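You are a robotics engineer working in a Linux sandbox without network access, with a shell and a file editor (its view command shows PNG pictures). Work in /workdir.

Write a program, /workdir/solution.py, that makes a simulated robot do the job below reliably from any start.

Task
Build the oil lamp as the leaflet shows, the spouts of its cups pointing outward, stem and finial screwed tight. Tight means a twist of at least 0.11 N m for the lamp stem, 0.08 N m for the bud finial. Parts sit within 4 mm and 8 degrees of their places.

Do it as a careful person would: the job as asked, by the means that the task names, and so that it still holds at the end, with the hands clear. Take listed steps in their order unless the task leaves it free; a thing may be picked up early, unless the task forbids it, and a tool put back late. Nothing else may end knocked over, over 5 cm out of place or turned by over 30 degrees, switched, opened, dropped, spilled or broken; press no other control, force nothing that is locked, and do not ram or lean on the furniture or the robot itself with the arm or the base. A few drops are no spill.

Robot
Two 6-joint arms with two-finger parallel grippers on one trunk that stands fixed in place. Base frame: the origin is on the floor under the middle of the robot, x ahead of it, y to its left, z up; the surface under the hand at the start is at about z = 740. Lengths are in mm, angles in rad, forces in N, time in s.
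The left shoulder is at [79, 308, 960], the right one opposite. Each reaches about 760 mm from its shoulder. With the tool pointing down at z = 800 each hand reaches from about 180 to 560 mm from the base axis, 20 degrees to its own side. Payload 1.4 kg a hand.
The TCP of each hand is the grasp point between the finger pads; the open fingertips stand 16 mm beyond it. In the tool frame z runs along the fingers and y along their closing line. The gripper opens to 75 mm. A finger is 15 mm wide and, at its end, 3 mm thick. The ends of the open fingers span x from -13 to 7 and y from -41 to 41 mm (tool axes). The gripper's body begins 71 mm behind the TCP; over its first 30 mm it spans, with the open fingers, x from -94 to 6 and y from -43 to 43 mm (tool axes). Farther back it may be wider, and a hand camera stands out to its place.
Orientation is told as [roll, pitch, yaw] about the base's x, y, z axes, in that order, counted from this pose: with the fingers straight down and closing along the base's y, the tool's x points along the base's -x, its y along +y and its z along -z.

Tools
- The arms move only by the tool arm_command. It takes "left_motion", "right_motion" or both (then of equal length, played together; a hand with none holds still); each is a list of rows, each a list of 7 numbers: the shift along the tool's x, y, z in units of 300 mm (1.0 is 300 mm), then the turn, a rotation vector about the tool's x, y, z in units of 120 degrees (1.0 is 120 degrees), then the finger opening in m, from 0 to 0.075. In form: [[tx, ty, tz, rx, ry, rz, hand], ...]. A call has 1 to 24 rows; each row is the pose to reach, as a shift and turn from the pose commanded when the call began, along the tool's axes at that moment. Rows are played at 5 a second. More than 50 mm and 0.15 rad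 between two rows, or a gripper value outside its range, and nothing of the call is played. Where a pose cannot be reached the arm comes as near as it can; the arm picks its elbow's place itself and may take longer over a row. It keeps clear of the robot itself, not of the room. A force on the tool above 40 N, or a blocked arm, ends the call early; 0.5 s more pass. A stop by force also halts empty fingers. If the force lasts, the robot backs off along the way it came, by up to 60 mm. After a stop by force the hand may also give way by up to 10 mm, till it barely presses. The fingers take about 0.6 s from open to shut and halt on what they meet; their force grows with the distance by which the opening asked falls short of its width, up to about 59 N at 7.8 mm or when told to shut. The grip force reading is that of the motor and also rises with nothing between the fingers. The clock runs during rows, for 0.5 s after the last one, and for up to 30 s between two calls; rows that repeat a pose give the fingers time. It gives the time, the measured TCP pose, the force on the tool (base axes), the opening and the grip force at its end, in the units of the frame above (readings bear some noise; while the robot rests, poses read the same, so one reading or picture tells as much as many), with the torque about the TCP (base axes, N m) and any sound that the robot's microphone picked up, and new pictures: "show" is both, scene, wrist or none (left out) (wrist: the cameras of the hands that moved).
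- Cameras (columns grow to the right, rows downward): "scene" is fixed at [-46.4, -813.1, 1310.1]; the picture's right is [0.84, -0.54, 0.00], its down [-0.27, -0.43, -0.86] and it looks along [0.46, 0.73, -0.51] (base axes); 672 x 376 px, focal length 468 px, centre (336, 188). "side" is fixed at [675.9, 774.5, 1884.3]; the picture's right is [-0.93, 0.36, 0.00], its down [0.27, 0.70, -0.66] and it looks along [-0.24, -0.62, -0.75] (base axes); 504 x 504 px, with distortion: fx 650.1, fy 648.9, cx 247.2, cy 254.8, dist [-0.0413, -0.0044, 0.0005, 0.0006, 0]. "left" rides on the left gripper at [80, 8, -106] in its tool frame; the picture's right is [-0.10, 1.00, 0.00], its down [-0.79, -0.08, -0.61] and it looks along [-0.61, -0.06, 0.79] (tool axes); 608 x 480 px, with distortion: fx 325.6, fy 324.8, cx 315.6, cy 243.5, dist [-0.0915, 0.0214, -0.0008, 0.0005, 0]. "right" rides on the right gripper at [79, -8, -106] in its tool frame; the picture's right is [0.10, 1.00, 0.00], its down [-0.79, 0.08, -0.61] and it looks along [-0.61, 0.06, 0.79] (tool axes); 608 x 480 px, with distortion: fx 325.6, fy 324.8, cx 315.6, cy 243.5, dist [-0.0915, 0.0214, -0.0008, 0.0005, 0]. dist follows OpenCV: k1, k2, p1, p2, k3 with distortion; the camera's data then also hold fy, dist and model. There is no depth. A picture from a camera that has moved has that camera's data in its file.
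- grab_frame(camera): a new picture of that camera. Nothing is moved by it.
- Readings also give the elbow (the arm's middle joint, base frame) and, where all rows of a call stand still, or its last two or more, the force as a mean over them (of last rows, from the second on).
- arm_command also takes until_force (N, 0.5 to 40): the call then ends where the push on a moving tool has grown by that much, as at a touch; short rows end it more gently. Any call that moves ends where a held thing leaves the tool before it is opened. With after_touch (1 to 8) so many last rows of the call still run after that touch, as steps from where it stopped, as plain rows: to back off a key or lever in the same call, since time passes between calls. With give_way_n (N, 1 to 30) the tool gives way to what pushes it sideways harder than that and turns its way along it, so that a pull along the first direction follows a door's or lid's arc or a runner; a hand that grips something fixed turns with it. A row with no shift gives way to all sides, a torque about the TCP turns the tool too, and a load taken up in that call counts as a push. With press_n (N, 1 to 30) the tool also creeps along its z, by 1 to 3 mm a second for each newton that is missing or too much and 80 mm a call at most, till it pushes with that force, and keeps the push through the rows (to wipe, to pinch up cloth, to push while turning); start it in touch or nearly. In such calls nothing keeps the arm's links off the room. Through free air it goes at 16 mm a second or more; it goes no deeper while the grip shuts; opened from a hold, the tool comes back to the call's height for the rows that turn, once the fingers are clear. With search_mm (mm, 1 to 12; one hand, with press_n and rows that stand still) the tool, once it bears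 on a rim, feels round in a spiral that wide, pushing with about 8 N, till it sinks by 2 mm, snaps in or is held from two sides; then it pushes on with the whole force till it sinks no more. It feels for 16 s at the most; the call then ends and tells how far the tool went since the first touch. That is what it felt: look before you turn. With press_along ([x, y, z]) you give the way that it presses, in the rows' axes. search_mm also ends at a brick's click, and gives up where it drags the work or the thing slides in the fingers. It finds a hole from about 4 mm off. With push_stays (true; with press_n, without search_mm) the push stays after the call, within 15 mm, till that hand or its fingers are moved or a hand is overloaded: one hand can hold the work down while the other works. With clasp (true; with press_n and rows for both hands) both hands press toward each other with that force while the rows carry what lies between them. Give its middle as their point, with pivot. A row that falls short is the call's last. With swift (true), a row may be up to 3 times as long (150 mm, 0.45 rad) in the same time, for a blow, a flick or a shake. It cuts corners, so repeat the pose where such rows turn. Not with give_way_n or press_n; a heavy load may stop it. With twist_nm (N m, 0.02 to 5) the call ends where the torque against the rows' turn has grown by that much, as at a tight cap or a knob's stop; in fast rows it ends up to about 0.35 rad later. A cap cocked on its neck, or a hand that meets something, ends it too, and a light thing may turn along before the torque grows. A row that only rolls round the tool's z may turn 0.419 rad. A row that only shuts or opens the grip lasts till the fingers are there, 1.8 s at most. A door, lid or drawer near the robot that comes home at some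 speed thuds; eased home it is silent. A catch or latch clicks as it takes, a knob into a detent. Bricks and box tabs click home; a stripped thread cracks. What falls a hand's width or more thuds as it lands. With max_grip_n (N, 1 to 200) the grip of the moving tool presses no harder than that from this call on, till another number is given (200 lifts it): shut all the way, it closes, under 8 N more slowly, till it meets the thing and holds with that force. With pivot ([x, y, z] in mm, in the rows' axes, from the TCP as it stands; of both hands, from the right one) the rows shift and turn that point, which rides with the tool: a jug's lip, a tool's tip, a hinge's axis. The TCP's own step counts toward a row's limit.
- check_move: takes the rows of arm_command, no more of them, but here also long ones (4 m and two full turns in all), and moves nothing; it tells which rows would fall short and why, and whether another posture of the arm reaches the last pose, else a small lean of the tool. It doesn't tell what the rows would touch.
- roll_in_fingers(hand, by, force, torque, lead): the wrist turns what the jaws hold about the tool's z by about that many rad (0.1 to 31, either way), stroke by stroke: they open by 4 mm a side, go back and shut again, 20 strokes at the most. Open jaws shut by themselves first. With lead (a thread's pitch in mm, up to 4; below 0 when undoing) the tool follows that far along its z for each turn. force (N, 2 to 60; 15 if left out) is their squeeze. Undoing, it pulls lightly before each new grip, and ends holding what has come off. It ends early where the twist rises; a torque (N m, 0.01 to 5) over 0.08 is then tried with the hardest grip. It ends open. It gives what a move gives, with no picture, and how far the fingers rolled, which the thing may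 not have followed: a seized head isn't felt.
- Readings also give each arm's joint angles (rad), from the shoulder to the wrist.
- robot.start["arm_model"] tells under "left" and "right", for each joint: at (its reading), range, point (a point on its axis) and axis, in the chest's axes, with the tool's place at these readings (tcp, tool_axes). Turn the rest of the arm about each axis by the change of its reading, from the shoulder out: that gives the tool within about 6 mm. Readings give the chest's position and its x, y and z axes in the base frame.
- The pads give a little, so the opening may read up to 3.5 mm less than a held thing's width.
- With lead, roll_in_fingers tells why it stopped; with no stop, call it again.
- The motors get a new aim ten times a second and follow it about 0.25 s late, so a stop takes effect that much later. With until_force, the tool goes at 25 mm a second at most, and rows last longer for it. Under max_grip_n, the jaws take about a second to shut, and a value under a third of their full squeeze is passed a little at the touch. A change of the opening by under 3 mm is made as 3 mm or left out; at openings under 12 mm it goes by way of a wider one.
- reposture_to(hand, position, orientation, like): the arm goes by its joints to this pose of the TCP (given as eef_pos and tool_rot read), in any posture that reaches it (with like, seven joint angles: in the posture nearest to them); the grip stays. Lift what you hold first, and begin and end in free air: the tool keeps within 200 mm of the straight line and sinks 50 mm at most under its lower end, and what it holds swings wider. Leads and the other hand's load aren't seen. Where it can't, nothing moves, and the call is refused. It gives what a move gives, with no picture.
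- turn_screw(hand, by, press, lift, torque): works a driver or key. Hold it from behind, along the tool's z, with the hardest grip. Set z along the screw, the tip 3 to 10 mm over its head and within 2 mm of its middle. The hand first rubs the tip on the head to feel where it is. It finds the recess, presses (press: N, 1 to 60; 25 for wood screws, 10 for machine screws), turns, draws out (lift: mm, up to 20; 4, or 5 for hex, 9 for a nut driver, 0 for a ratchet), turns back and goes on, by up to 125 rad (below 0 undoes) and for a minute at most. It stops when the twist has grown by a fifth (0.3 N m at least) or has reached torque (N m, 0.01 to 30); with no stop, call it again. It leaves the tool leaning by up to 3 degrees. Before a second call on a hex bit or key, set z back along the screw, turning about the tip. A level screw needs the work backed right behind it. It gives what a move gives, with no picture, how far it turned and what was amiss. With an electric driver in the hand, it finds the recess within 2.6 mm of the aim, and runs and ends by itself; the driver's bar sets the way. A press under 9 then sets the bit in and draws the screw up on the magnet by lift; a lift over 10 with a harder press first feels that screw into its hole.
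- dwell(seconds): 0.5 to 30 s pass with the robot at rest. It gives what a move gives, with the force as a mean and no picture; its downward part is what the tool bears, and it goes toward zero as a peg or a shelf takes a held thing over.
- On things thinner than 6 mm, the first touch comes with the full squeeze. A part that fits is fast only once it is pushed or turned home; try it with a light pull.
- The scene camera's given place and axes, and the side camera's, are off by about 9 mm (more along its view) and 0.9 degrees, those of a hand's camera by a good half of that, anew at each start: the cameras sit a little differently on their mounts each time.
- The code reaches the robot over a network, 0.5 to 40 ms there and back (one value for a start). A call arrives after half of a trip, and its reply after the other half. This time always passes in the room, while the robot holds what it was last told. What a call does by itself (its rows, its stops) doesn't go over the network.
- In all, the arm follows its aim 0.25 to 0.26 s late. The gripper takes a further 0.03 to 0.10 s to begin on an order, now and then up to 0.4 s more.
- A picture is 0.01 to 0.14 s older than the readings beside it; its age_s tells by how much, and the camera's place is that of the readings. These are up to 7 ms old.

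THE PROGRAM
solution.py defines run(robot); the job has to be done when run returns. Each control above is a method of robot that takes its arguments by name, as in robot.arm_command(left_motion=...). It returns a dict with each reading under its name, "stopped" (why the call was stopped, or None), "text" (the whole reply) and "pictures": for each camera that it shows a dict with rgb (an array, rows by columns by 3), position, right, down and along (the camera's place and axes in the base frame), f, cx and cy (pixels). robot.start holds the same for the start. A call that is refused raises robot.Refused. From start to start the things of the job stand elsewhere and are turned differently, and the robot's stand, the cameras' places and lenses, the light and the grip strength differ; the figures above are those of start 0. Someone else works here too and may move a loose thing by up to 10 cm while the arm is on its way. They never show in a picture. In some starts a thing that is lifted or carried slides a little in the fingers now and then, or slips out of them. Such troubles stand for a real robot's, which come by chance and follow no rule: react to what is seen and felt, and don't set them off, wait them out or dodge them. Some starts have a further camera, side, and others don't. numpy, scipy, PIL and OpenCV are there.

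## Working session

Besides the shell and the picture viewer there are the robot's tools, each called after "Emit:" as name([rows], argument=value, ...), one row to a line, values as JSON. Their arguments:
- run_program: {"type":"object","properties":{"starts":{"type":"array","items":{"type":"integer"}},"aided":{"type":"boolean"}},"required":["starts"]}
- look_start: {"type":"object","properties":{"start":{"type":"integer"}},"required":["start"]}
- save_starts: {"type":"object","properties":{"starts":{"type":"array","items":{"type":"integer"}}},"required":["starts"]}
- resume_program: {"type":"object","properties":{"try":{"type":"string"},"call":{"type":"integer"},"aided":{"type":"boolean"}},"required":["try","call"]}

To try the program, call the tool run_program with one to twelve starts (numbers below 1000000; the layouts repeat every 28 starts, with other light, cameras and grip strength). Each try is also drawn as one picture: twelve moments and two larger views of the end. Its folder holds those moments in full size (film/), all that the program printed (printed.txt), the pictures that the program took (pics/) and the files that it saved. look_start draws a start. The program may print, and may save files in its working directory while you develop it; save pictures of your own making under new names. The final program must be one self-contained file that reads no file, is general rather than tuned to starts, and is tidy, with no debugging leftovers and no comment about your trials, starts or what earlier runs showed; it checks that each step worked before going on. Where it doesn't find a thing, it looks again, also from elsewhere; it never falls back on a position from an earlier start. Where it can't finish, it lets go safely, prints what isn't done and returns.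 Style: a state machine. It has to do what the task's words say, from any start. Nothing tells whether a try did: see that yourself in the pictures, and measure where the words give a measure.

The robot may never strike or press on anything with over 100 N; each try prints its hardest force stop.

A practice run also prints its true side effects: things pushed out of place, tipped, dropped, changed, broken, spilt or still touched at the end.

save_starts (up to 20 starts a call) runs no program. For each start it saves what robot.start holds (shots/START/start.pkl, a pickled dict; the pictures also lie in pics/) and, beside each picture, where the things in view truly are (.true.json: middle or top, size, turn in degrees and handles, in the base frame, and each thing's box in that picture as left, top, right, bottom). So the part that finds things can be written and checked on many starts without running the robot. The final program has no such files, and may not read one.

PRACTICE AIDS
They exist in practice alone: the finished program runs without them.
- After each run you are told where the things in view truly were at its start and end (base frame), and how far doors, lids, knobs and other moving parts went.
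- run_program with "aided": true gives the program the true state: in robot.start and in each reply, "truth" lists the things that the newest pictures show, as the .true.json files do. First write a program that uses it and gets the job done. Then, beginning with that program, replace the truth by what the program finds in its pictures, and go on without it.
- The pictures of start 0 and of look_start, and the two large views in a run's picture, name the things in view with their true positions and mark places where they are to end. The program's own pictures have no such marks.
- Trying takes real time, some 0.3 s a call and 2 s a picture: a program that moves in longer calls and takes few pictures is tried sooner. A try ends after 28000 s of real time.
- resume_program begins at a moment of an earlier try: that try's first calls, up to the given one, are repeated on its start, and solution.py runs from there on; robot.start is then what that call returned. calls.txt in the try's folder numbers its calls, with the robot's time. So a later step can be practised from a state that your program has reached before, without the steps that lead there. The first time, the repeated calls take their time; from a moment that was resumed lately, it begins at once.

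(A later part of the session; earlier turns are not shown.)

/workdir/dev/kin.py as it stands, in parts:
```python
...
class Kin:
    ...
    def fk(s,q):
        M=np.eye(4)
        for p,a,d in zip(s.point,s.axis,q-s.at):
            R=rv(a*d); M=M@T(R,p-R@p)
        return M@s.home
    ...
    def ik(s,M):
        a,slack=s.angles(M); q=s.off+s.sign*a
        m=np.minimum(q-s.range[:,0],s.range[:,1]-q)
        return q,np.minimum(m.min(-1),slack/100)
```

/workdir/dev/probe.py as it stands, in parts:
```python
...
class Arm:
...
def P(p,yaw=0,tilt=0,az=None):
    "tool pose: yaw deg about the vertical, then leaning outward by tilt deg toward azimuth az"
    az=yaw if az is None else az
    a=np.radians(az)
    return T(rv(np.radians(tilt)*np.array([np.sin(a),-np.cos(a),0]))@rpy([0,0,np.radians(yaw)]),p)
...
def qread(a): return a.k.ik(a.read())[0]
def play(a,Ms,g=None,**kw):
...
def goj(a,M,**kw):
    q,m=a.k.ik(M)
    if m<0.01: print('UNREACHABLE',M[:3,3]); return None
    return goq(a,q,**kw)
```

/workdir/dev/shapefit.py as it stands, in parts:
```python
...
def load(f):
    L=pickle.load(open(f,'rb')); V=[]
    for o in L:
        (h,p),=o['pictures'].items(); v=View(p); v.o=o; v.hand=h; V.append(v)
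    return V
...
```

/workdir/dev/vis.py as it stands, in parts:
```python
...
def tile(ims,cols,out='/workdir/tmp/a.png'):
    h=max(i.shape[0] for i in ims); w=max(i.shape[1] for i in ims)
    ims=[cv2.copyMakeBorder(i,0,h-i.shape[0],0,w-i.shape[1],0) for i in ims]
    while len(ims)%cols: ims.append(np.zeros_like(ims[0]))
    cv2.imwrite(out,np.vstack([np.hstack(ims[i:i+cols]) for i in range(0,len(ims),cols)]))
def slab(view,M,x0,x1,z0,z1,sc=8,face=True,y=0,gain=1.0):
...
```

```bash
cd /workdir && for f in tmp/t3.py tmp/t5.py tmp/t7.py tmp/t8.py tmp/t9.py tools/truth.py tools/logm.py tools/mont.py; do echo "#### $f"; cat $f; done; python tools/truth.py 0
```

```text
#### tmp/t3.py
import sys; sys.path.insert(0,'/workdir/dev')
from shapefit import *
A=load('/workdir/data/close0.pkl')
def cup(fr=10.8,fh=9,cr=20.2,ch=18,R=21,H=27,wall=1.7,tip=8,wd=17,mid=0.4,ir=14,ih=15):
    a=np.radians(np.r_[np.arange(-40,40,5),np.arange(40,320,10)]); b=np.exp(-(np.degrees(wrap(a))/wd)**2)
    pr=[(0.01,0,0),(fr,0,0),(fr,fh,0),(cr,ch,mid),(R,H,1),(R-wall,H,1),(cr-wall,ch+1,mid),(ir,ih,0),(0.01,ih,0)]
    return Shape([loft([np.c_[(r+k*tip*b)*np.cos(a),(r+k*tip*b)*np.sin(a),z+0*a] for r,z,k in pr])],crease=55)
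par=defaults(cup); S=cup()
W=T(rv([0,0,np.radians(112)]),[391,-331,749])@T(None,[-4,0,0])
V=A[5:11]; P=[seek(v,S,inv(v.read)@W) for v in V]
par,P=refine(cup,par,V,P,fixed=['R','H','ir','ih'],prior=(30,30,30,.01,.01,.3),sigs=(1,.8,.7,.7,.6))
S=cup(**par)
ims=[draw(V[i],[(S,P[i])],3.3,'auto') for i in (0,3,4)]
def collar(R=26.5,e=2.5,r1=12,z1=6,br=12,H=16,hr=4):
    return Shape([lathe([(hr,0),(R,0),(R,e),(r1,z1),(br,H),(hr,H),(hr,0)])])
S=collar(); V=A[36:39]; P=[seek(v,S,inv(v.read)@T(None,[301,123,749])) for v in V]
par,P=refine(collar,defaults(collar),V,P,fixed=['R','H'],prior=(30,30,30,.01,.01,.001)); S=collar(**par)
ims+=[slab(V[0],P[0],-30,30,-12,26,7,gain=1.3),draw(V[0],[(S,P[0])],3.3,'auto'),draw(V[1],[(S,P[1])],3.3,'auto')]
def dish(r0=28,R=42,e0=8,e=10,w=0.5,r1=27,z1=3,br=8,H=24,hr=3.5):
    return Shape([lathe([(hr,0),(r0,0),(R,e0),(R-w,e),(r1,z1),(br,z1),(br,H),(hr,H),(hr,0)],48)],crease=45)
S=dish(); V=A[15:18]; P=[seek(v,S,inv(v.read)@T(None,[453,-438,749])) for v in V]
par,P=refine(dish,defaults(dish),V,P,fixed=['R','H'],prior=(30,30,30,.01,.01,.001)); S=dish(**par)
ims+=[slab(V[0],P[0],-45,45,-12,32,5,gain=1.3),draw(V[0],[(S,P[0])],2.5,'auto'),draw(V[1],[(S,P[1])],2.5,'auto')]
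tile(ims,3)
#### tmp/t5.py
import sys; sys.path.insert(0,'/workdir/dev')
from shapefit import *
from scipy.optimize import least_squares
D=pickle.load(open('/workdir/data/cal.pkl','rb'))
for s in (9,2):
  st=pickle.load(open(f'/workdir/shots/{s}/start.pkl','rb'))
  for h in ('right','left'):
    k=Kin(st['arm_model'][h],np.array([0,0,960.])); d=[x for x in D if x['s']==s and x['h']==h and x['sc']>0.5]
    X=inv(d[0]['tool'])@d[0]['read']
    def grav(q):
        # gravity torque per joint for point masses
        Ms=[np.eye(4)]
        for p,a,dq in zip(k.point,k.axis,q-k.at):
            R=rv(a*dq); Ms.append(Ms[-1]@T(R,p-R@p))
        com=[(2,(k.point[1]+k.point[2])/2,1.5),(3,(k.point[2]+k.point[3])/2,1.0),(4,k.point[4],0.45),(5,k.point[5],0.4),(6,apply(k.home,[-40,0,-95]),0.7)]
        t=np.zeros(6)
        for j in range(6):
            for l,c,m in com:
                if l>j: t[j]+=np.cross(apply(Ms[l],c)-apply(Ms[j],k.point[j]),[0,0,-9.81e-3*m])@(Ms[j][:3,:3]@k.axis[j])
        return t
    for x in d: x['qq']=k.ik(x['tool'])[0]; x['g']=grav(x['qq']); x['L']=np.linalg.cholesky(x['A']).T
    for name,use in [('offsets',[1,0,0]),('+play',[1,1,0]),('+play+flex',[1,1,1])]:
        def cam(p,x): return x['tool']@inv(k.fk(x['qq']))@k.fk(x['qq']+p[:6]-use[1]*p[12:18]*x['sg']+use[2]*p[18:24]*x['g'])@X@twist(p[6:12])
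        def res(p): return np.r_[np.concatenate([x['L']@log(inv(x['M'])@inv(cam(p,x))@x['W']) for x in d])/3,p[:6]/0.05,p[6:9]/4,p[9:12]/0.008,p[12:]/0.02]
        r=least_squares(res,np.zeros(24),x_scale=np.r_[[.01]*6,[1]*3,[.01]*15]); p=r.x
        E=np.array([log(inv(x['M'])@inv(cam(p,x))@x['W']@T(None,[0,0,0])) for x in d]); 
        E[:,:3]+=np.cross(E[:,3:],[0,0,78]); E*=[1,1,1,57.3,57.3,57.3]
        print(s,h,name,len(d),'rms',E.std(0),'off',p[:6]*57.3,'cam',p[6:9],p[9:12]*57.3); 
        if use[2]: print('      play',p[12:18]*57.3,'flex',p[18:]*57.3)
#### tmp/t7.py
import sys; sys.path.insert(0,'/workdir/dev')
from shapefit import *
B=load('/workdir/data/close15.pkl')[4:9]
def fing(op,z0=16,f0=5.5,b0=-3.5,t0=2.5,z1=12,f1=6.5,b1=-8,t1=3.5,z2=-5,f2=6.5,b2=-21,t2=7,z3=-44,f3=6.5,b3=-60,t3=22,z4=-62,f4=6.5,b4=-90,t4=23,yi=0,yr=0):
    S=[(z4,f4,b4,t4,yr),(z3,f3,b3,t3,yr*.7),(z2,f2,b2,t2,yr*.25),(z1,f1,b1,t1,0),(z0,f0,b0,t0,0)]
    v,f=loft([[[b,op/2+yi+y,z],[x,op/2+yi+y,z],[x,op/2+yi+y+t,z],[b,op/2+yi+y+min(t,6.0),z]] for z,x,b,t,y in S],cap=True)
    return Shape([(v,f),(v*[1,-1,1],f[:,::-1])],crease=60)
par=defaults(fing); par.pop('op')
views=[]; nominal=[]
def nom(o,h,v): return inv(v.read)@T(rpy(o[h+'_tool_rot']),o[h+'_eef_pos'])
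for v in B: views.append((v,v.o['left_opening'],0))
nominal.append(nom(B[0].o,'left',B[0]))
for s in range(28):
    d=pickle.load(open(f'/workdir/shots/{s}/start.pkl','rb'))
    for h in ('left','right'):
        v=View(d['pictures'][h]); views.append((v,75,len(nominal))); nominal.append(nom(d,h,v))
print(inv(nominal[1]),inv(nominal[2]))
cams=[inv(M) for M in nominal]
S=fing(75,**par)
poses=[seek([v for v,o,k in views if k==i][0],S,M,prior=(4,4,4,.01,.01,.01)) for i,M in enumerate(nominal)]
names=[k for k in par if k not in('z0',)]; m=len(names); p0=np.array([par[k] for k in names],float)
sdp=np.array([3,3,5,.009,.009,.009])
for rnd,sig in enumerate((4,3,3,2,2,1.5,1.5,1,1,.8,.8,.7)):
    cache={}
    rows=[]
    if rnd in (4,7):
        S=fing(75,**par); poses=[seek([v for v,o,k in views if k==i][0],S,M,prior=(2,2,3,.01,.01,.01)) for i,M in enumerate(poses)]
    for v,op,i in views:
        if op not in cache:
            S=fing(op,**par); cache[op]=S,np.array([(fing(op,**{**par,k:par[k]+0.01}).V-S.V)/0.01 for k in names])
        S,dV=cache[op]; M=poses[i]
        P,uv,n=contour(v,S,M,(),3); k,u=S.src; ok=(P[:,2]>-52)&(uv[:,1]<340); P,uv,n,k,u=P[ok],uv[ok],n[ok],k[ok],u[ok]
        seg=dV[:,S.E[k]]; dP=seg[:,:,0]*(1-u[:,None])+seg[:,:,1]*u[:,None]
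        J=jac(v,M,P,n); rows.append((i,np.c_[(dP*J[None,:,:3]).sum(2).T,J],*peaks(v,uv,n,2.5*sig+2)))
    N=m+6*len(poses); x=np.zeros(N); cur=np.array([par[k] for k in names],float)
    for it in range(4):
        A=np.zeros((N,N)); b=np.zeros(N); A[:m,:m]=np.eye(m)/16; b[:m]=(p0-cur)/16; sc=[]
        for i,M in enumerate(poses):
            e=lambda y: log(inv(cams[i])@inv(M@twist(y)))/sdp
            e0=e(np.zeros(6)); G=np.array([(e(d*1e-4)-e0)/1e-4 for d in np.eye(6)]).T; ix=slice(m+6*i,m+6*i+6)
            A[ix,ix]+=G.T@G; b[ix]-=G.T@e0
        for i,J,pos,w in rows:
            ix=np.r_[:m,m+6*i:m+6*i+6]; r=J@x[ix]; d,k=match(pos,w,r,sig); k=k/sig**2*0.3*(4 if i==0 else 1)
            A[np.ix_(ix,ix)]+=(J.T*k)@J; b[ix]+=J.T@(k*d); sc.append((w*np.exp(-0.5*((pos-r[:,None])/0.8)**2)).max(1).mean())
        x=np.linalg.solve(A,b)
    for j,k in enumerate(names): par[k]+=x[j]
    poses=[M@twist(x[m+6*i:m+6*i+6]) for i,M in enumerate(poses)]
print(np.array(sc)); print(', '.join(f'{k}={par[k]:.2f}' for k in par))
E=np.array([log(inv(c)@inv(M)) for c,M in zip(cams,poses)])*[1,1,1,57.3,57.3,57.3]; print(E.mean(0),E.std(0)); print(E[[0,31,19,20,5,6]])
tile([draw(views[j][0],[(fing(views[j][1],**par),poses[views[j][2]])],2,[40,180,600,400]) for j in (2,6,10)],1)
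#### tmp/t8.py
import sys; sys.path.insert(0,'/workdir/dev')
from shapefit import *
A=load('/workdir/data/close0.pkl'); B=load('/workdir/data/close15.pkl')[9:]
def lying(c,az,tilt,h): return T(rv([0,0,np.radians(az)])@rv([0,np.radians(tilt),0]),c)@T(None,[0,0,-h/2])
def stem(r0=11.5,z0=0,R=12.5,z1=2,z2=12,r3=9,z3=15,r4=9,z4=17,r5=12,z5=24,r6=7,z6=44,r7=7,z7=48,r8=10,z8=52,z9=55,pr=2.5,H=90):
    return Shape([lathe([(0,0),(r0,z0),(R,z1),(R,z2),(r3,z3),(r4,z4),(r5,z5),(r6,z6),(r7,z7),(r8,z8),(r8,z9),(pr,z9),(pr,H),(0,H)],24)],crease=60)
S=stem(); V=B; P=[seek(v,S,inv(v.read)@lying([392,248,760],163,93,90),prior=(5,5,5,.04,.04,.001)) for v in V]
par,P=refine(stem,defaults(stem),V,P,fixed=['H','z0'],prior=(30,30,30,.1,.1,.001)); S=stem(**par)
ims=[slab(V[i],P[i],-18,18,-6,96,6,gain=1.5) for i in (1,2,3,4)]
def fin(r0=10,R=11,z1=1.5,z2=11,r3=5,z3=15,r4=5,z4=16,r5=10,z5=24,z6=26,H=43,tr=0.5):
    return Shape([lathe([(0,0),(r0,0),(R,z1),(R,z2),(r3,z3),(r4,z4),(r5,z5),(r5,z6),(tr,H),(0,H)],24)],crease=60)
S2=fin(); V2=A[18:23]; P2=[seek(v,S2,inv(v.read)@lying([349,-474,758],65,68,43),prior=(5,5,5,.1,.1,.001)) for v in V2]
par,P2=refine(fin,defaults(fin),V2,P2,fixed=['H'],prior=(30,30,30,.1,.1,.001)); S2=fin(**par)
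ims+=[slab(V2[i],P2[i],-16,16,-6,48,8,gain=1.5) for i in (0,2)]
tile(ims,6,'/workdir/tmp/b.png')
tile([draw(V[i],[(S,P[i])],2.5,'auto') for i in (1,3,4)]+[draw(V2[i],[(S2,P2[i])],3,'auto') for i in (0,2,3)],3)
cv2.imwrite('/workdir/tmp/c.png',np.vstack([cv2.copyMakeBorder(x,0,0,0,1600-x.shape[1],0) for x in (cv2.imread('/workdir/tmp/b.png'),cv2.imread('/workdir/tmp/a.png'))]))
#### tmp/t9.py
import sys; sys.path.insert(0,'/workdir/dev')
from shapefit import *
A=load('/workdir/data/close0.pkl'); B=load('/workdir/data/close15.pkl')
ims=[]
for v in (B[13],A[13],A[27],View(pickle.load(open('/workdir/shots/2/start.pkl','rb'))['pictures']['right'])):
    im=v.rgb[20:300,130:480].astype(np.float32); L=np.log(cv2.GaussianBlur(im,(0,0),0.7)+10)
    ims.append(im[:,:,::-1].astype(np.uint8))
    for f in (L[...,0]-L[...,2],(L[...,1]-L[...,2])*1.5,(L[...,1]*1.3-0.3*L[...,0]-L[...,2])*1.5):
        ims.append(cv2.cvtColor(np.clip(f*150+60,0,255).astype(np.uint8),cv2.COLOR_GRAY2BGR))
tile(ims,4)
#### tools/truth.py
import json,glob,sys
def things(s):
    out=[]
    for c in ['scene','right','left','side']:
        try: d=json.load(open(f'/workdir/shots/{s}/pics/000_{c}.true.json'))
        except FileNotFoundError: continue
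        for t in d['things']:
            if not any(o['name']==t['name'] and o['centre']==t['centre'] for o in out): out.append(t)
    return out
if __name__=='__main__':
    for s in map(int,sys.argv[1:]):
        print('--',s)
        for t in sorted(things(s),key=lambda t:t['name']):
            print('  ',t['name'],t['centre'],t['size'],t['yaw'],t['tilt'],t['foot_top_z'],{k:v for k,v in t.items() if k not in('name','centre','size','yaw','tilt','foot_top_z','box')} or '')
#### tools/logm.py
import pickle,sys,cv2,numpy as np
# logm.py log cols scale crop idx...
L=pickle.load(open(sys.argv[1],'rb')); cols=int(sys.argv[2]); sc=float(sys.argv[3]); c=list(map(int,sys.argv[4].split(',')))
ims=[]
for i in map(int,sys.argv[5:]):
    p=list(L[i]['pictures'].values())[0]
    im=cv2.resize(p['rgb'][c[1]:c[3],c[0]:c[2],::-1],None,fx=sc,fy=sc,interpolation=cv2.INTER_CUBIC if sc>1 else cv2.INTER_AREA)
    cv2.putText(im,f"{i} {L[i].get('tag','')}",(4,14),0,0.45,(0,255,255),1); ims.append(im)
while len(ims)%cols: ims.append(np.zeros_like(ims[0]))
cv2.imwrite('/workdir/tmp/a.png',np.vstack([np.hstack(ims[i:i+cols]) for i in range(0,len(ims),cols)]))
#### tools/mont.py
import cv2,sys,numpy as np
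# mont.py out cols scale [crop x0,y0,x1,y1] files...
out,cols,sc=sys.argv[1],int(sys.argv[2]),float(sys.argv[3]); fs=sys.argv[4:]
crop=None
if ',' in fs[0]: crop=list(map(int,fs[0].split(','))); fs=fs[1:]
ims=[]
for f in fs:
    im=cv2.imread(f)
    if crop: im=im[crop[1]:crop[3],crop[0]:crop[2]]
    im=cv2.resize(im,None,fx=sc,fy=sc,interpolation=cv2.INTER_CUBIC if sc>1 else cv2.INTER_AREA)
    cv2.putText(im,f.split('/')[-1][:-4],(4,14),0,0.45,(0,255,255),1); ims.append(im)
h=max(i.shape[0] for i in ims); w=max(i.shape[1] for i in ims)
ims=[cv2.copyMakeBorder(i,0,h-i.shape[0],0,w-i.shape[1],0) for i in ims]
while len(ims)%cols: ims.append(np.zeros_like(ims[0]))
cv2.imwrite(out,np.vstack([np.hstack(ims[i:i+cols]) for i in range(0,len(ims),cols)]))
-- 0
   bud finial [349.0, -474.0, 758.0] [22.0, 22.0, 43.0] -115.0 68 [740.0, 777.0] 
   lamp arm [404.0, 234.0, 780.0] [88.0, 22.0, 39.0] 0.0 2 [758.0, 801.0] 
   lamp arm [404.0, 192.0, 780.0] [88.0, 22.0, 39.0] 0.0 2 [758.0, 801.0] 
   lamp arm [404.0, 150.0, 780.0] [88.0, 22.0, 39.0] 0.0 2 [758.0, 801.0] 
   lamp arm [404.0, 108.0, 780.0] [88.0, 22.0, 39.0] 0.0 2 [758.0, 801.0] 
   lamp arm [404.0, 66.0, 780.0] [88.0, 22.0, 39.0] 0.0 2 [758.0, 801.0] 
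   lamp stem [521.0, -118.0, 758.0] [26.0, 26.0, 90.0] -89.0 82 [735.0, 782.0] 
   locking collar [301.0, 123.0, 757.0] [53.0, 53.0, 16.0] 175.0 0 [749.0, 765.0] 
   oil cup [233.0, -79.0, 762.0] [50.0, 42.0, 27.0] -35.0 0 [749.0, 776.0] 
   oil cup [538.0, -293.0, 754.0] [50.0, 42.0, 27.0] 128.0 64 [719.0, 788.0] 
   oil cup [286.0, -332.0, 762.0] [50.0, 42.0, 27.0] -45.0 0 [749.0, 776.0] 
   oil cup [263.0, -208.0, 762.0] [50.0, 42.0, 27.0] 173.0 0 [749.0, 776.0] 
   oil cup [391.0, -331.0, 762.0] [50.0, 42.0, 27.0] 112.0 0 [749.0, 776.0] 
   oil lamp base [375.0, -100.0, 805.0] [124.0, 124.0, 113.0] -90.0 0 [749.0, 862.0] 
   red pill case [280.0, 525.0, 749.0] [48.0, 48.0, 18.0] 90.0 0 [740.0, 758.0] 
   top dish [453.0, -438.0, 761.0] [84.0, 84.0, 24.0] -117.0 0 [749.0, 773.0] 
```

View /workdir/start0/pics/000_side.png

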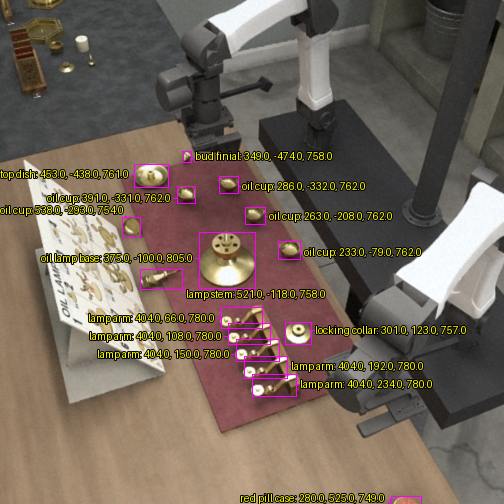

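View /workdir/start0/pics/000_right.png

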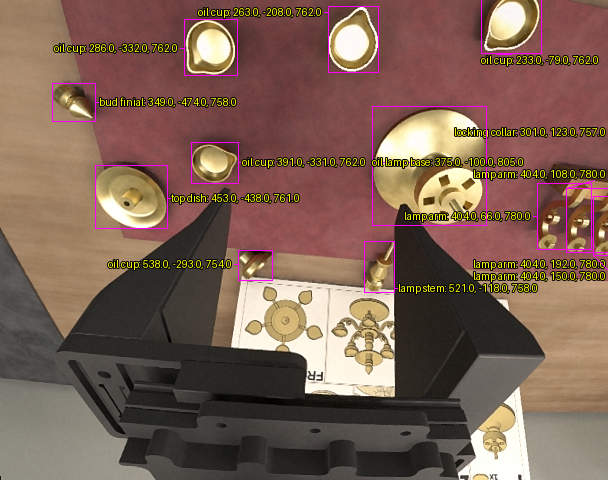

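```bash
cd /workdir && ls pics runs/*/pics | head -100; python tools/logm.py data/close0.pkl 3 1.4 120,60,500,360 27 28 29 30 31 32 33 34 35
```

```text
pics:

runs/003_start19/pics:
000_left.json
000_left.png
000_right.json
000_right.png
000_scene.json
000_scene.png
000_side.json
000_side.png

runs/004_start0/pics:
000_left.json
000_left.png
000_right.json
000_right.png
000_scene.json
000_scene.png
000_side.json
000_side.png
001_right.json
001_right.png
046_right.json
046_right.png
047_right.json
047_right.png
049_right.json
049_right.png
050_right.json
050_right.png
051_right.json
051_right.png
053_right.json
053_right.png
054_right.json
054_right.png

runs/005_start0/pics:
000_left.json
000_left.png
000_right.json
000_right.png
000_scene.json
000_scene.png
000_side.json
000_side.png
002_right.json
002_right.png
003_right.json
003_right.png
005_right.json
005_right.png
006_right.json
006_right.png
007_right.json
007_right.png
008_right.json
008_right.png
010_right.json
010_right.png

runs/006_start0/pics:
011_right.json
011_right.png
023_right.json
023_right.png
024_right.json
024_right.png
026_right.json
026_right.png

runs/007_start0/pics:
000_left.json
000_left.png
000_right.json
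000_right.png
000_scene.json
000_scene.png
000_side.json
000_side.png
002_right.json
002_right.png
003_right.json
003_right.png
005_right.json
005_right.png
006_right.json
006_right.png
007_right.json
007_right.png
008_right.json
008_right.png
010_right.json
010_right.png
011_right.json
011_right.png
012_right.json
012_right.png
014_right.json
```

View /workdir/tmp/a.png

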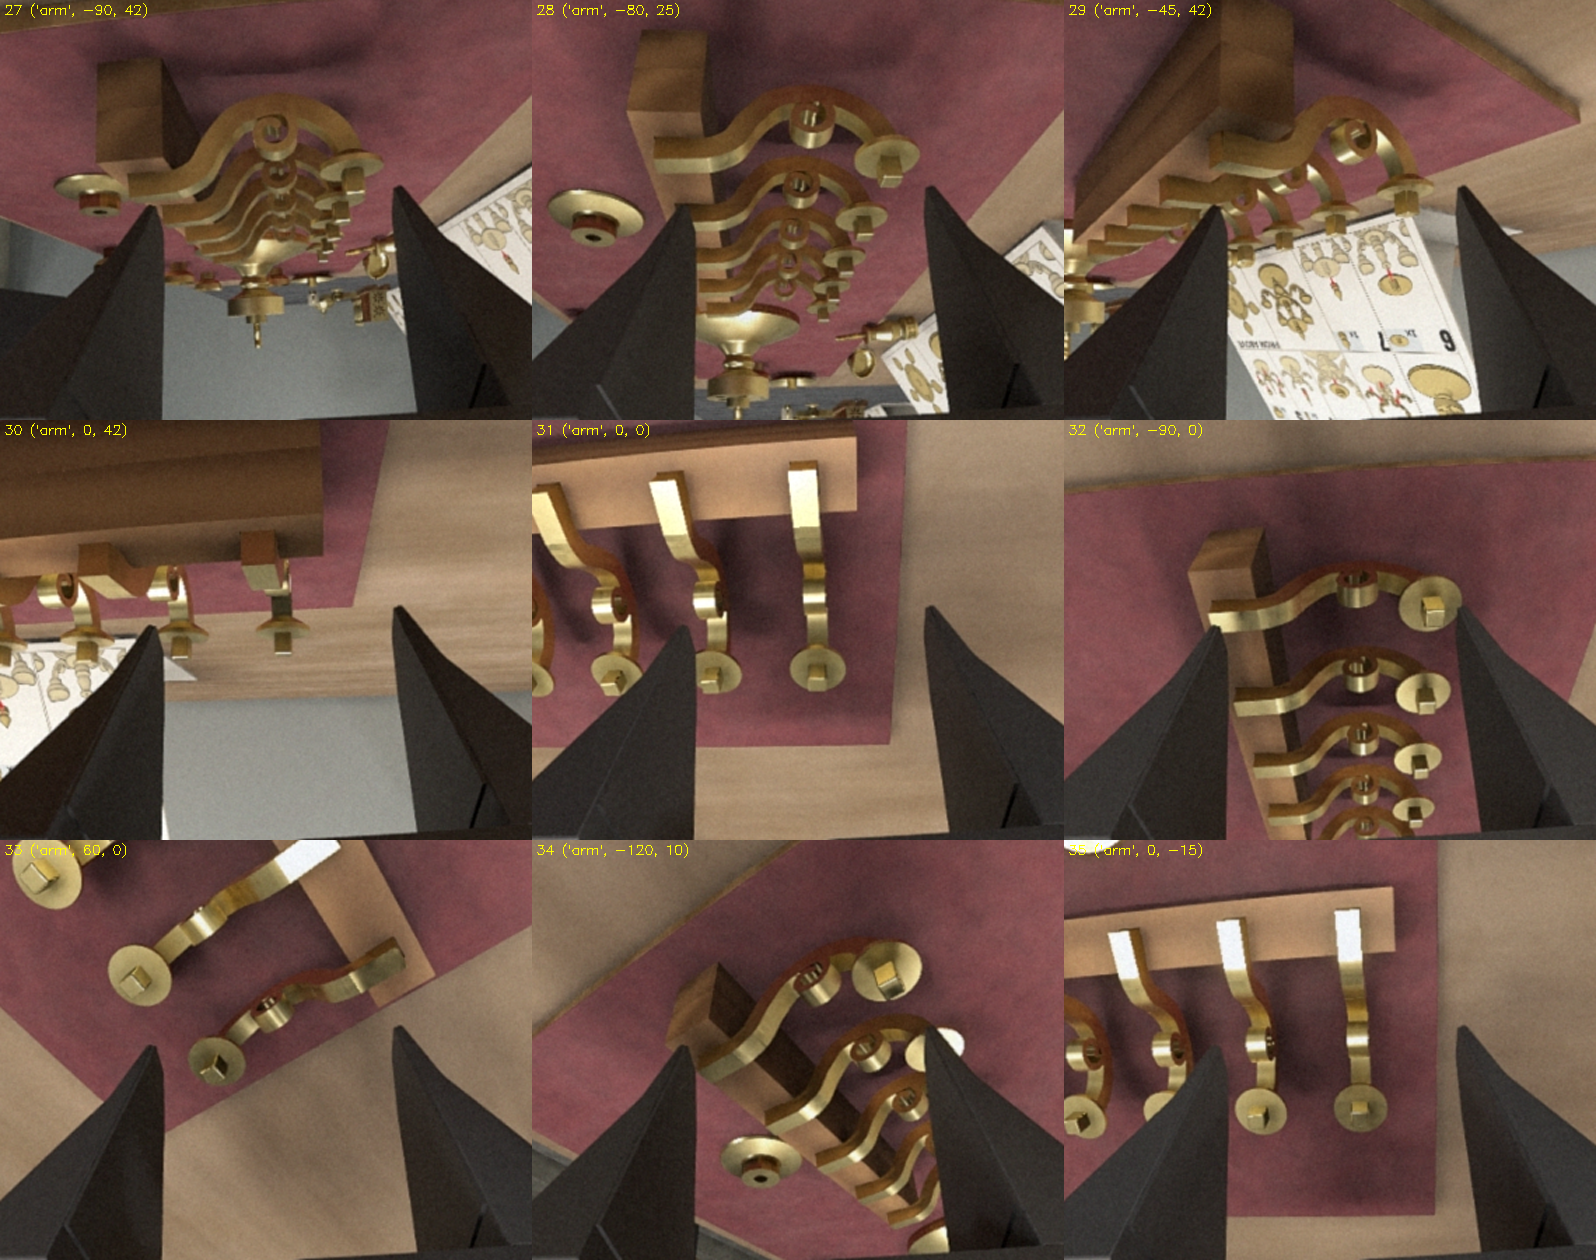

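```bash
cd /workdir && cat > tmp/t10.py <<'E'
import sys; sys.path.insert(0,'/workdir/dev')
from shapefit import *
A=load('/workdir/data/close0.pkl')
ims=[]
for i in (27,28):
    v=A[i]; M=inv(v.read)@T(None,[366,234,785])
    ims.append(slab(v,M,-20,95,-40,25,12,face=False,y=4,gain=1.5))
tile(ims,1)
E
python tmp/t10.py
```

```text
(no output)
```

View /workdir/tmp/a.png

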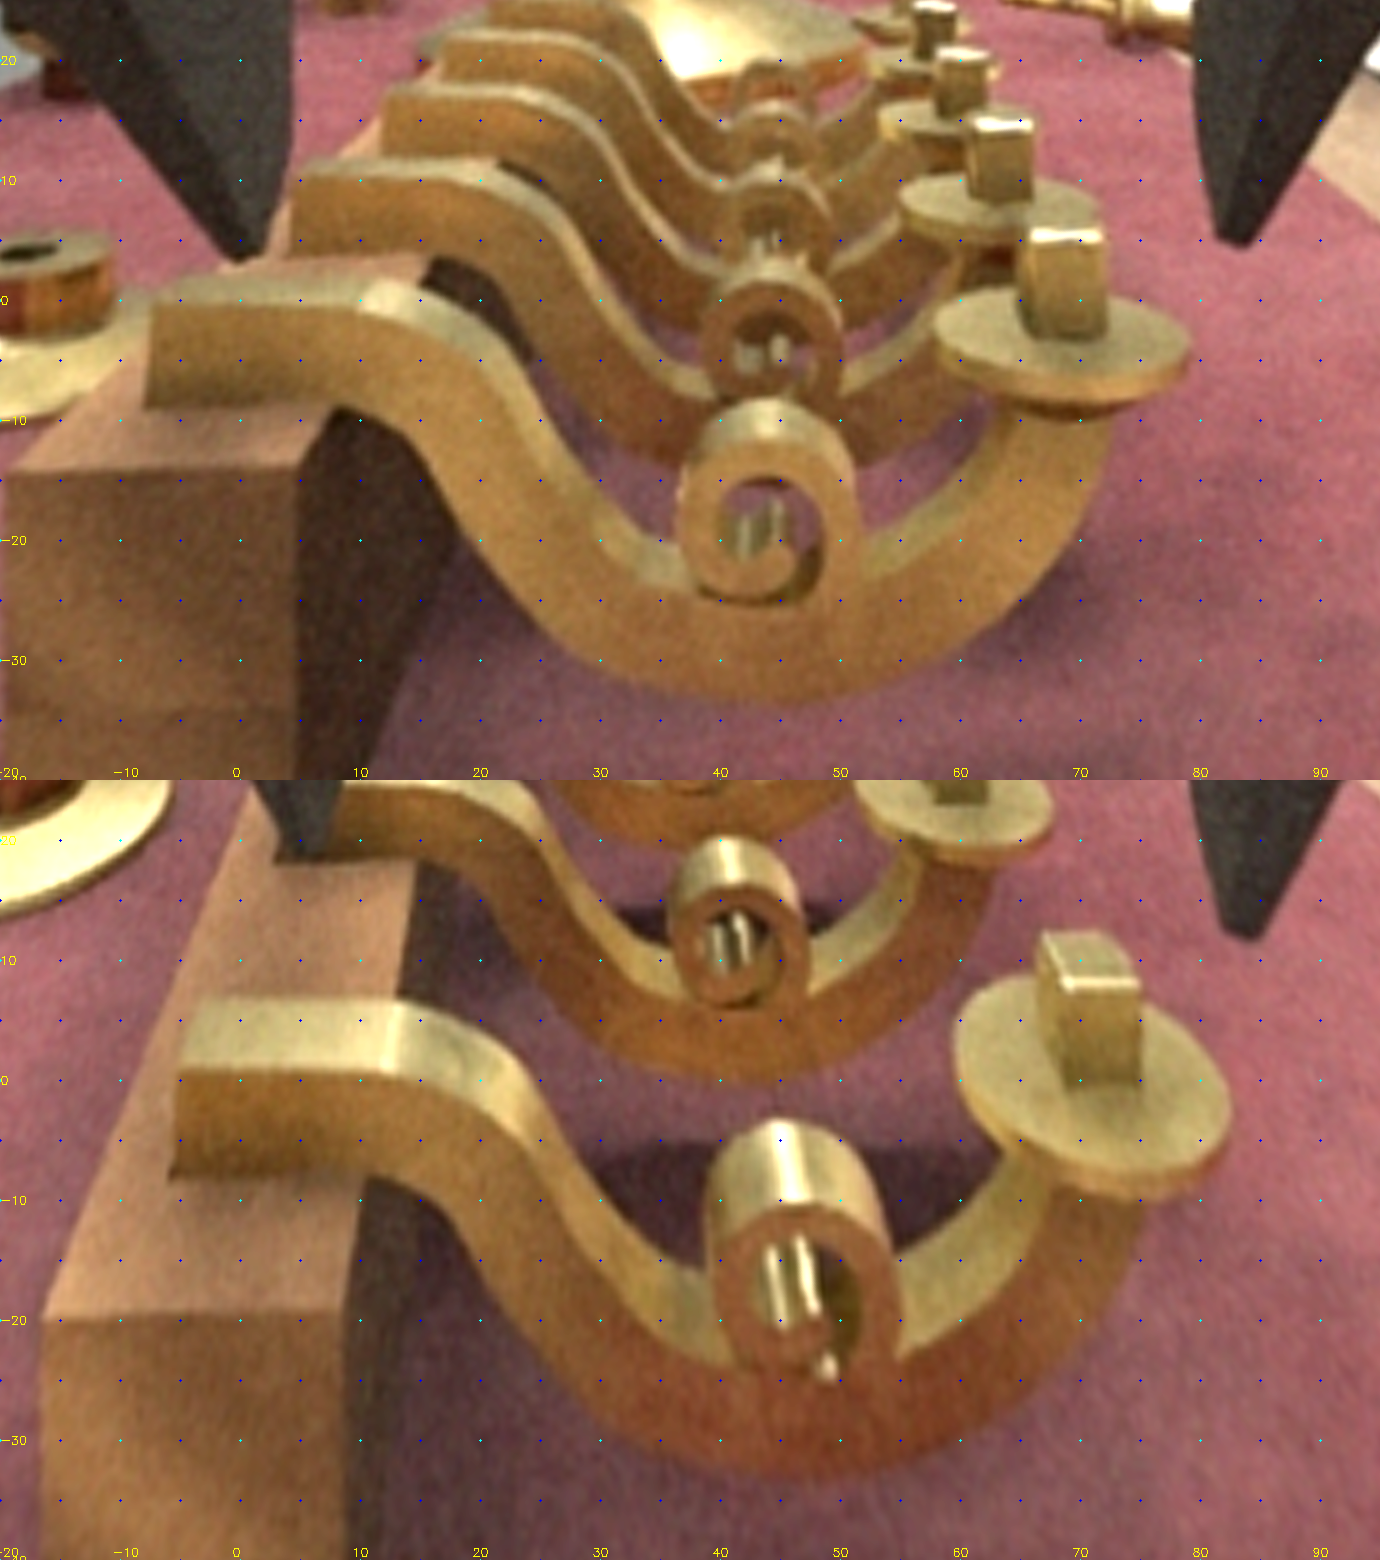

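```bash
cd /workdir && cat > solution.py <<'E'
import sys; sys.path.insert(0,'/workdir/dev')
from probe import *
def run(robot):
    sys.stdout=open('out.txt','w',buffering=1)
    a=Arm(robot,'left'); L=[]
    def rec(tag):
        o=a.last; L.append(dict(tag=tag,cmd=a.k.ik(a.M)[0],q=qread(a),F=np.r_[o['left_contact_force'],o['left_moment']],t=o['time']))
    print(robot.check_move(left_motion=[[0.1,0,0,0,0,0,0.075]]))
    rng=np.random.default_rng(0)
    for p,yaw in (([380,150,880],0),([300,300,800],40)):
        goj(a,P(p,yaw)); q0=a.k.ik(a.M)[0]; rec('go')
        for d in [*range(0,40,5),*range(40,-40,-5),*range(-40,1,5)]:
            play(a,[a.k.fk(q0+d*1e-3*np.array([1,1,-1,1,1,1]))]); rec('tri')
        robot.dwell(seconds=2); a.last=robot.dwell(seconds=2); rec('dwell')
        for i in range(25):
            play(a,[a.k.fk(q0+rng.uniform(-.035,.035,6))]*(1+i%2)); rec('rnd')
    print(a.last['text'])
    o=robot.reposture_to(hand='left',position=[380,150,900],orientation=[0,0,0]); print(o['text']); a.last=o; a.M=P([380,150,900]); rec('rep')
    o=robot.reposture_to(hand='left',position=[380,150,900],orientation=[0,0,0]); print(o['text']); a.last=o; rec('rep')
    pickle.dump(L,open('log.pkl','wb'))
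E
```

```text
(no output)
```

Emit:
run_program(starts=[1,3])

```text
start 1: the program ran to its end; ended at 106 s after 125 calls; force stops 0; side effects: none; picture: runs/012_start1/film.png
truly, at the start (base frame, mm): lamp arm middle [504.0, 384.0, 780.0], turned 0.0 degrees; oil cup middle [590.0, -65.0, 762.0], turned 84.0 degrees; lamp arm middle [504.0, 342.0, 780.0], turned 0.0 degrees; oil cup middle [435.0, -62.0, 762.0], turned -88.0 degrees; lamp arm middle [504.0, 300.0, 780.0], turned 0.0 degrees; oil cup middle [449.0, -242.0, 762.0], turned -124.0 degrees; lamp arm middle [504.0, 258.0, 780.0], turned 0.0 degrees; oil cup middle [379.0, -140.0, 762.0], turned 116.0 degrees; lamp arm middle [504.0, 216.0, 780.0], turned 0.0 degrees; oil cup middle [387.0, -345.0, 753.0], turned -177.0 degrees; locking collar middle [589.0, 149.0, 757.0], turned -25.0 degrees; top dish middle [607.0, -264.0, 761.0], turned 177.0 degrees; lamp stem middle [706.0, 324.0, 752.0], turned 33.0 degrees; bud finial middle [364.0, 85.0, 760.0], turned 111.0 degrees; oil lamp base middle [475.0, 50.0, 805.0], turned -90.0 degrees; red felt board middle [465.0, 50.0, 762.0], turned -90.0 degrees
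truly, at the end (base frame, mm): lamp arm middle [504.0, 384.0, 780.0], turned 0.0 degrees; oil cup middle [590.0, -65.0, 762.0], turned 84.0 degrees; lamp arm middle [504.0, 342.0, 780.0], turned 0.0 degrees; oil cup middle [435.0, -62.0, 762.0], turned -88.0 degrees; lamp arm middle [504.0, 300.0, 780.0], turned 0.0 degrees; oil cup middle [449.0, -242.0, 762.0], turned -124.0 degrees; lamp arm middle [504.0, 258.0, 780.0], turned 0.0 degrees; oil cup middle [379.0, -140.0, 762.0], turned 116.0 degrees; lamp arm middle [504.0, 216.0, 780.0], turned 0.0 degrees; oil cup middle [387.0, -345.0, 753.0], turned -177.0 degrees; locking collar middle [589.0, 149.0, 757.0], turned -25.0 degrees; top dish middle [607.0, -264.0, 761.0], turned 177.0 degrees; lamp stem middle [706.0, 324.0, 752.0], turned 33.0 degrees; bud finial middle [364.0, 85.0, 760.0], turned 111.0 degrees; oil lamp base middle [475.0, 50.0, 805.0], turned -90.0 degrees; red felt board middle [465.0, 50.0, 762.0], turned -90.0 degrees

start 3: the program ran to its end; ended at 107 s after 125 calls; force stops 0; side effects: none; picture: runs/012_start3/film.png
truly, at the start (base frame, mm): lamp arm middle [504.0, 384.0, 780.0], turned 0.0 degrees; oil cup middle [395.0, 185.0, 762.0], turned 12.0 degrees; lamp arm middle [504.0, 342.0, 780.0], turned 0.0 degrees; oil cup middle [375.0, -347.0, 753.0], turned -82.0 degrees; lamp arm middle [504.0, 300.0, 780.0], turned 0.0 degrees; oil cup middle [655.0, -85.0, 757.0], turned -94.0 degrees; lamp arm middle [504.0, 258.0, 780.0], turned 0.0 degrees; oil cup middle [602.0, 47.0, 762.0], turned -31.0 degrees; lamp arm middle [504.0, 216.0, 780.0], turned 0.0 degrees; oil cup middle [436.0, -147.0, 762.0], turned 164.0 degrees; locking collar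 middle [650.0, 152.0, 753.0], turned -104.0 degrees; top dish middle [484.0, -344.0, 755.0], turned -65.0 degrees; lamp stem middle [319.0, 27.0, 760.0], turned -14.0 degrees; bud finial middle [500.0, -166.0, 760.0], turned -139.0 degrees; oil lamp base middle [475.0, 50.0, 805.0], turned -90.0 degrees; red felt board middle [465.0, 50.0, 762.0], turned -90.0 degrees
truly, at the end (base frame, mm): lamp arm middle [504.0, 384.0, 780.0], turned 0.0 degrees; oil cup middle [395.0, 185.0, 762.0], turned 12.0 degrees; lamp arm middle [504.0, 342.0, 780.0], turned 0.0 degrees; oil cup middle [375.0, -347.0, 753.0], turned -82.0 degrees; lamp arm middle [504.0, 300.0, 780.0], turned 0.0 degrees; oil cup middle [655.0, -85.0, 757.0], turned -94.0 degrees; lamp arm middle [504.0, 258.0, 780.0], turned 0.0 degrees; oil cup middle [602.0, 47.0, 762.0], turned -31.0 degrees; lamp arm middle [504.0, 216.0, 780.0], turned 0.0 degrees; oil cup middle [436.0, -147.0, 762.0], turned 164.0 degrees; locking collar middle [650.0, 152.0, 753.0], turned -104.0 degrees; top dish middle [484.0, -344.0, 755.0], turned -65.0 degrees; lamp stem middle [319.0, 27.0, 760.0], turned -14.0 degrees; bud finial middle [500.0, -166.0, 760.0], turned -139.0 degrees; oil lamp base middle [475.0, 50.0, 805.0], turned -90.0 degrees; red felt board middle [465.0, 50.0, 762.0], turned -90.0 degrees
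```

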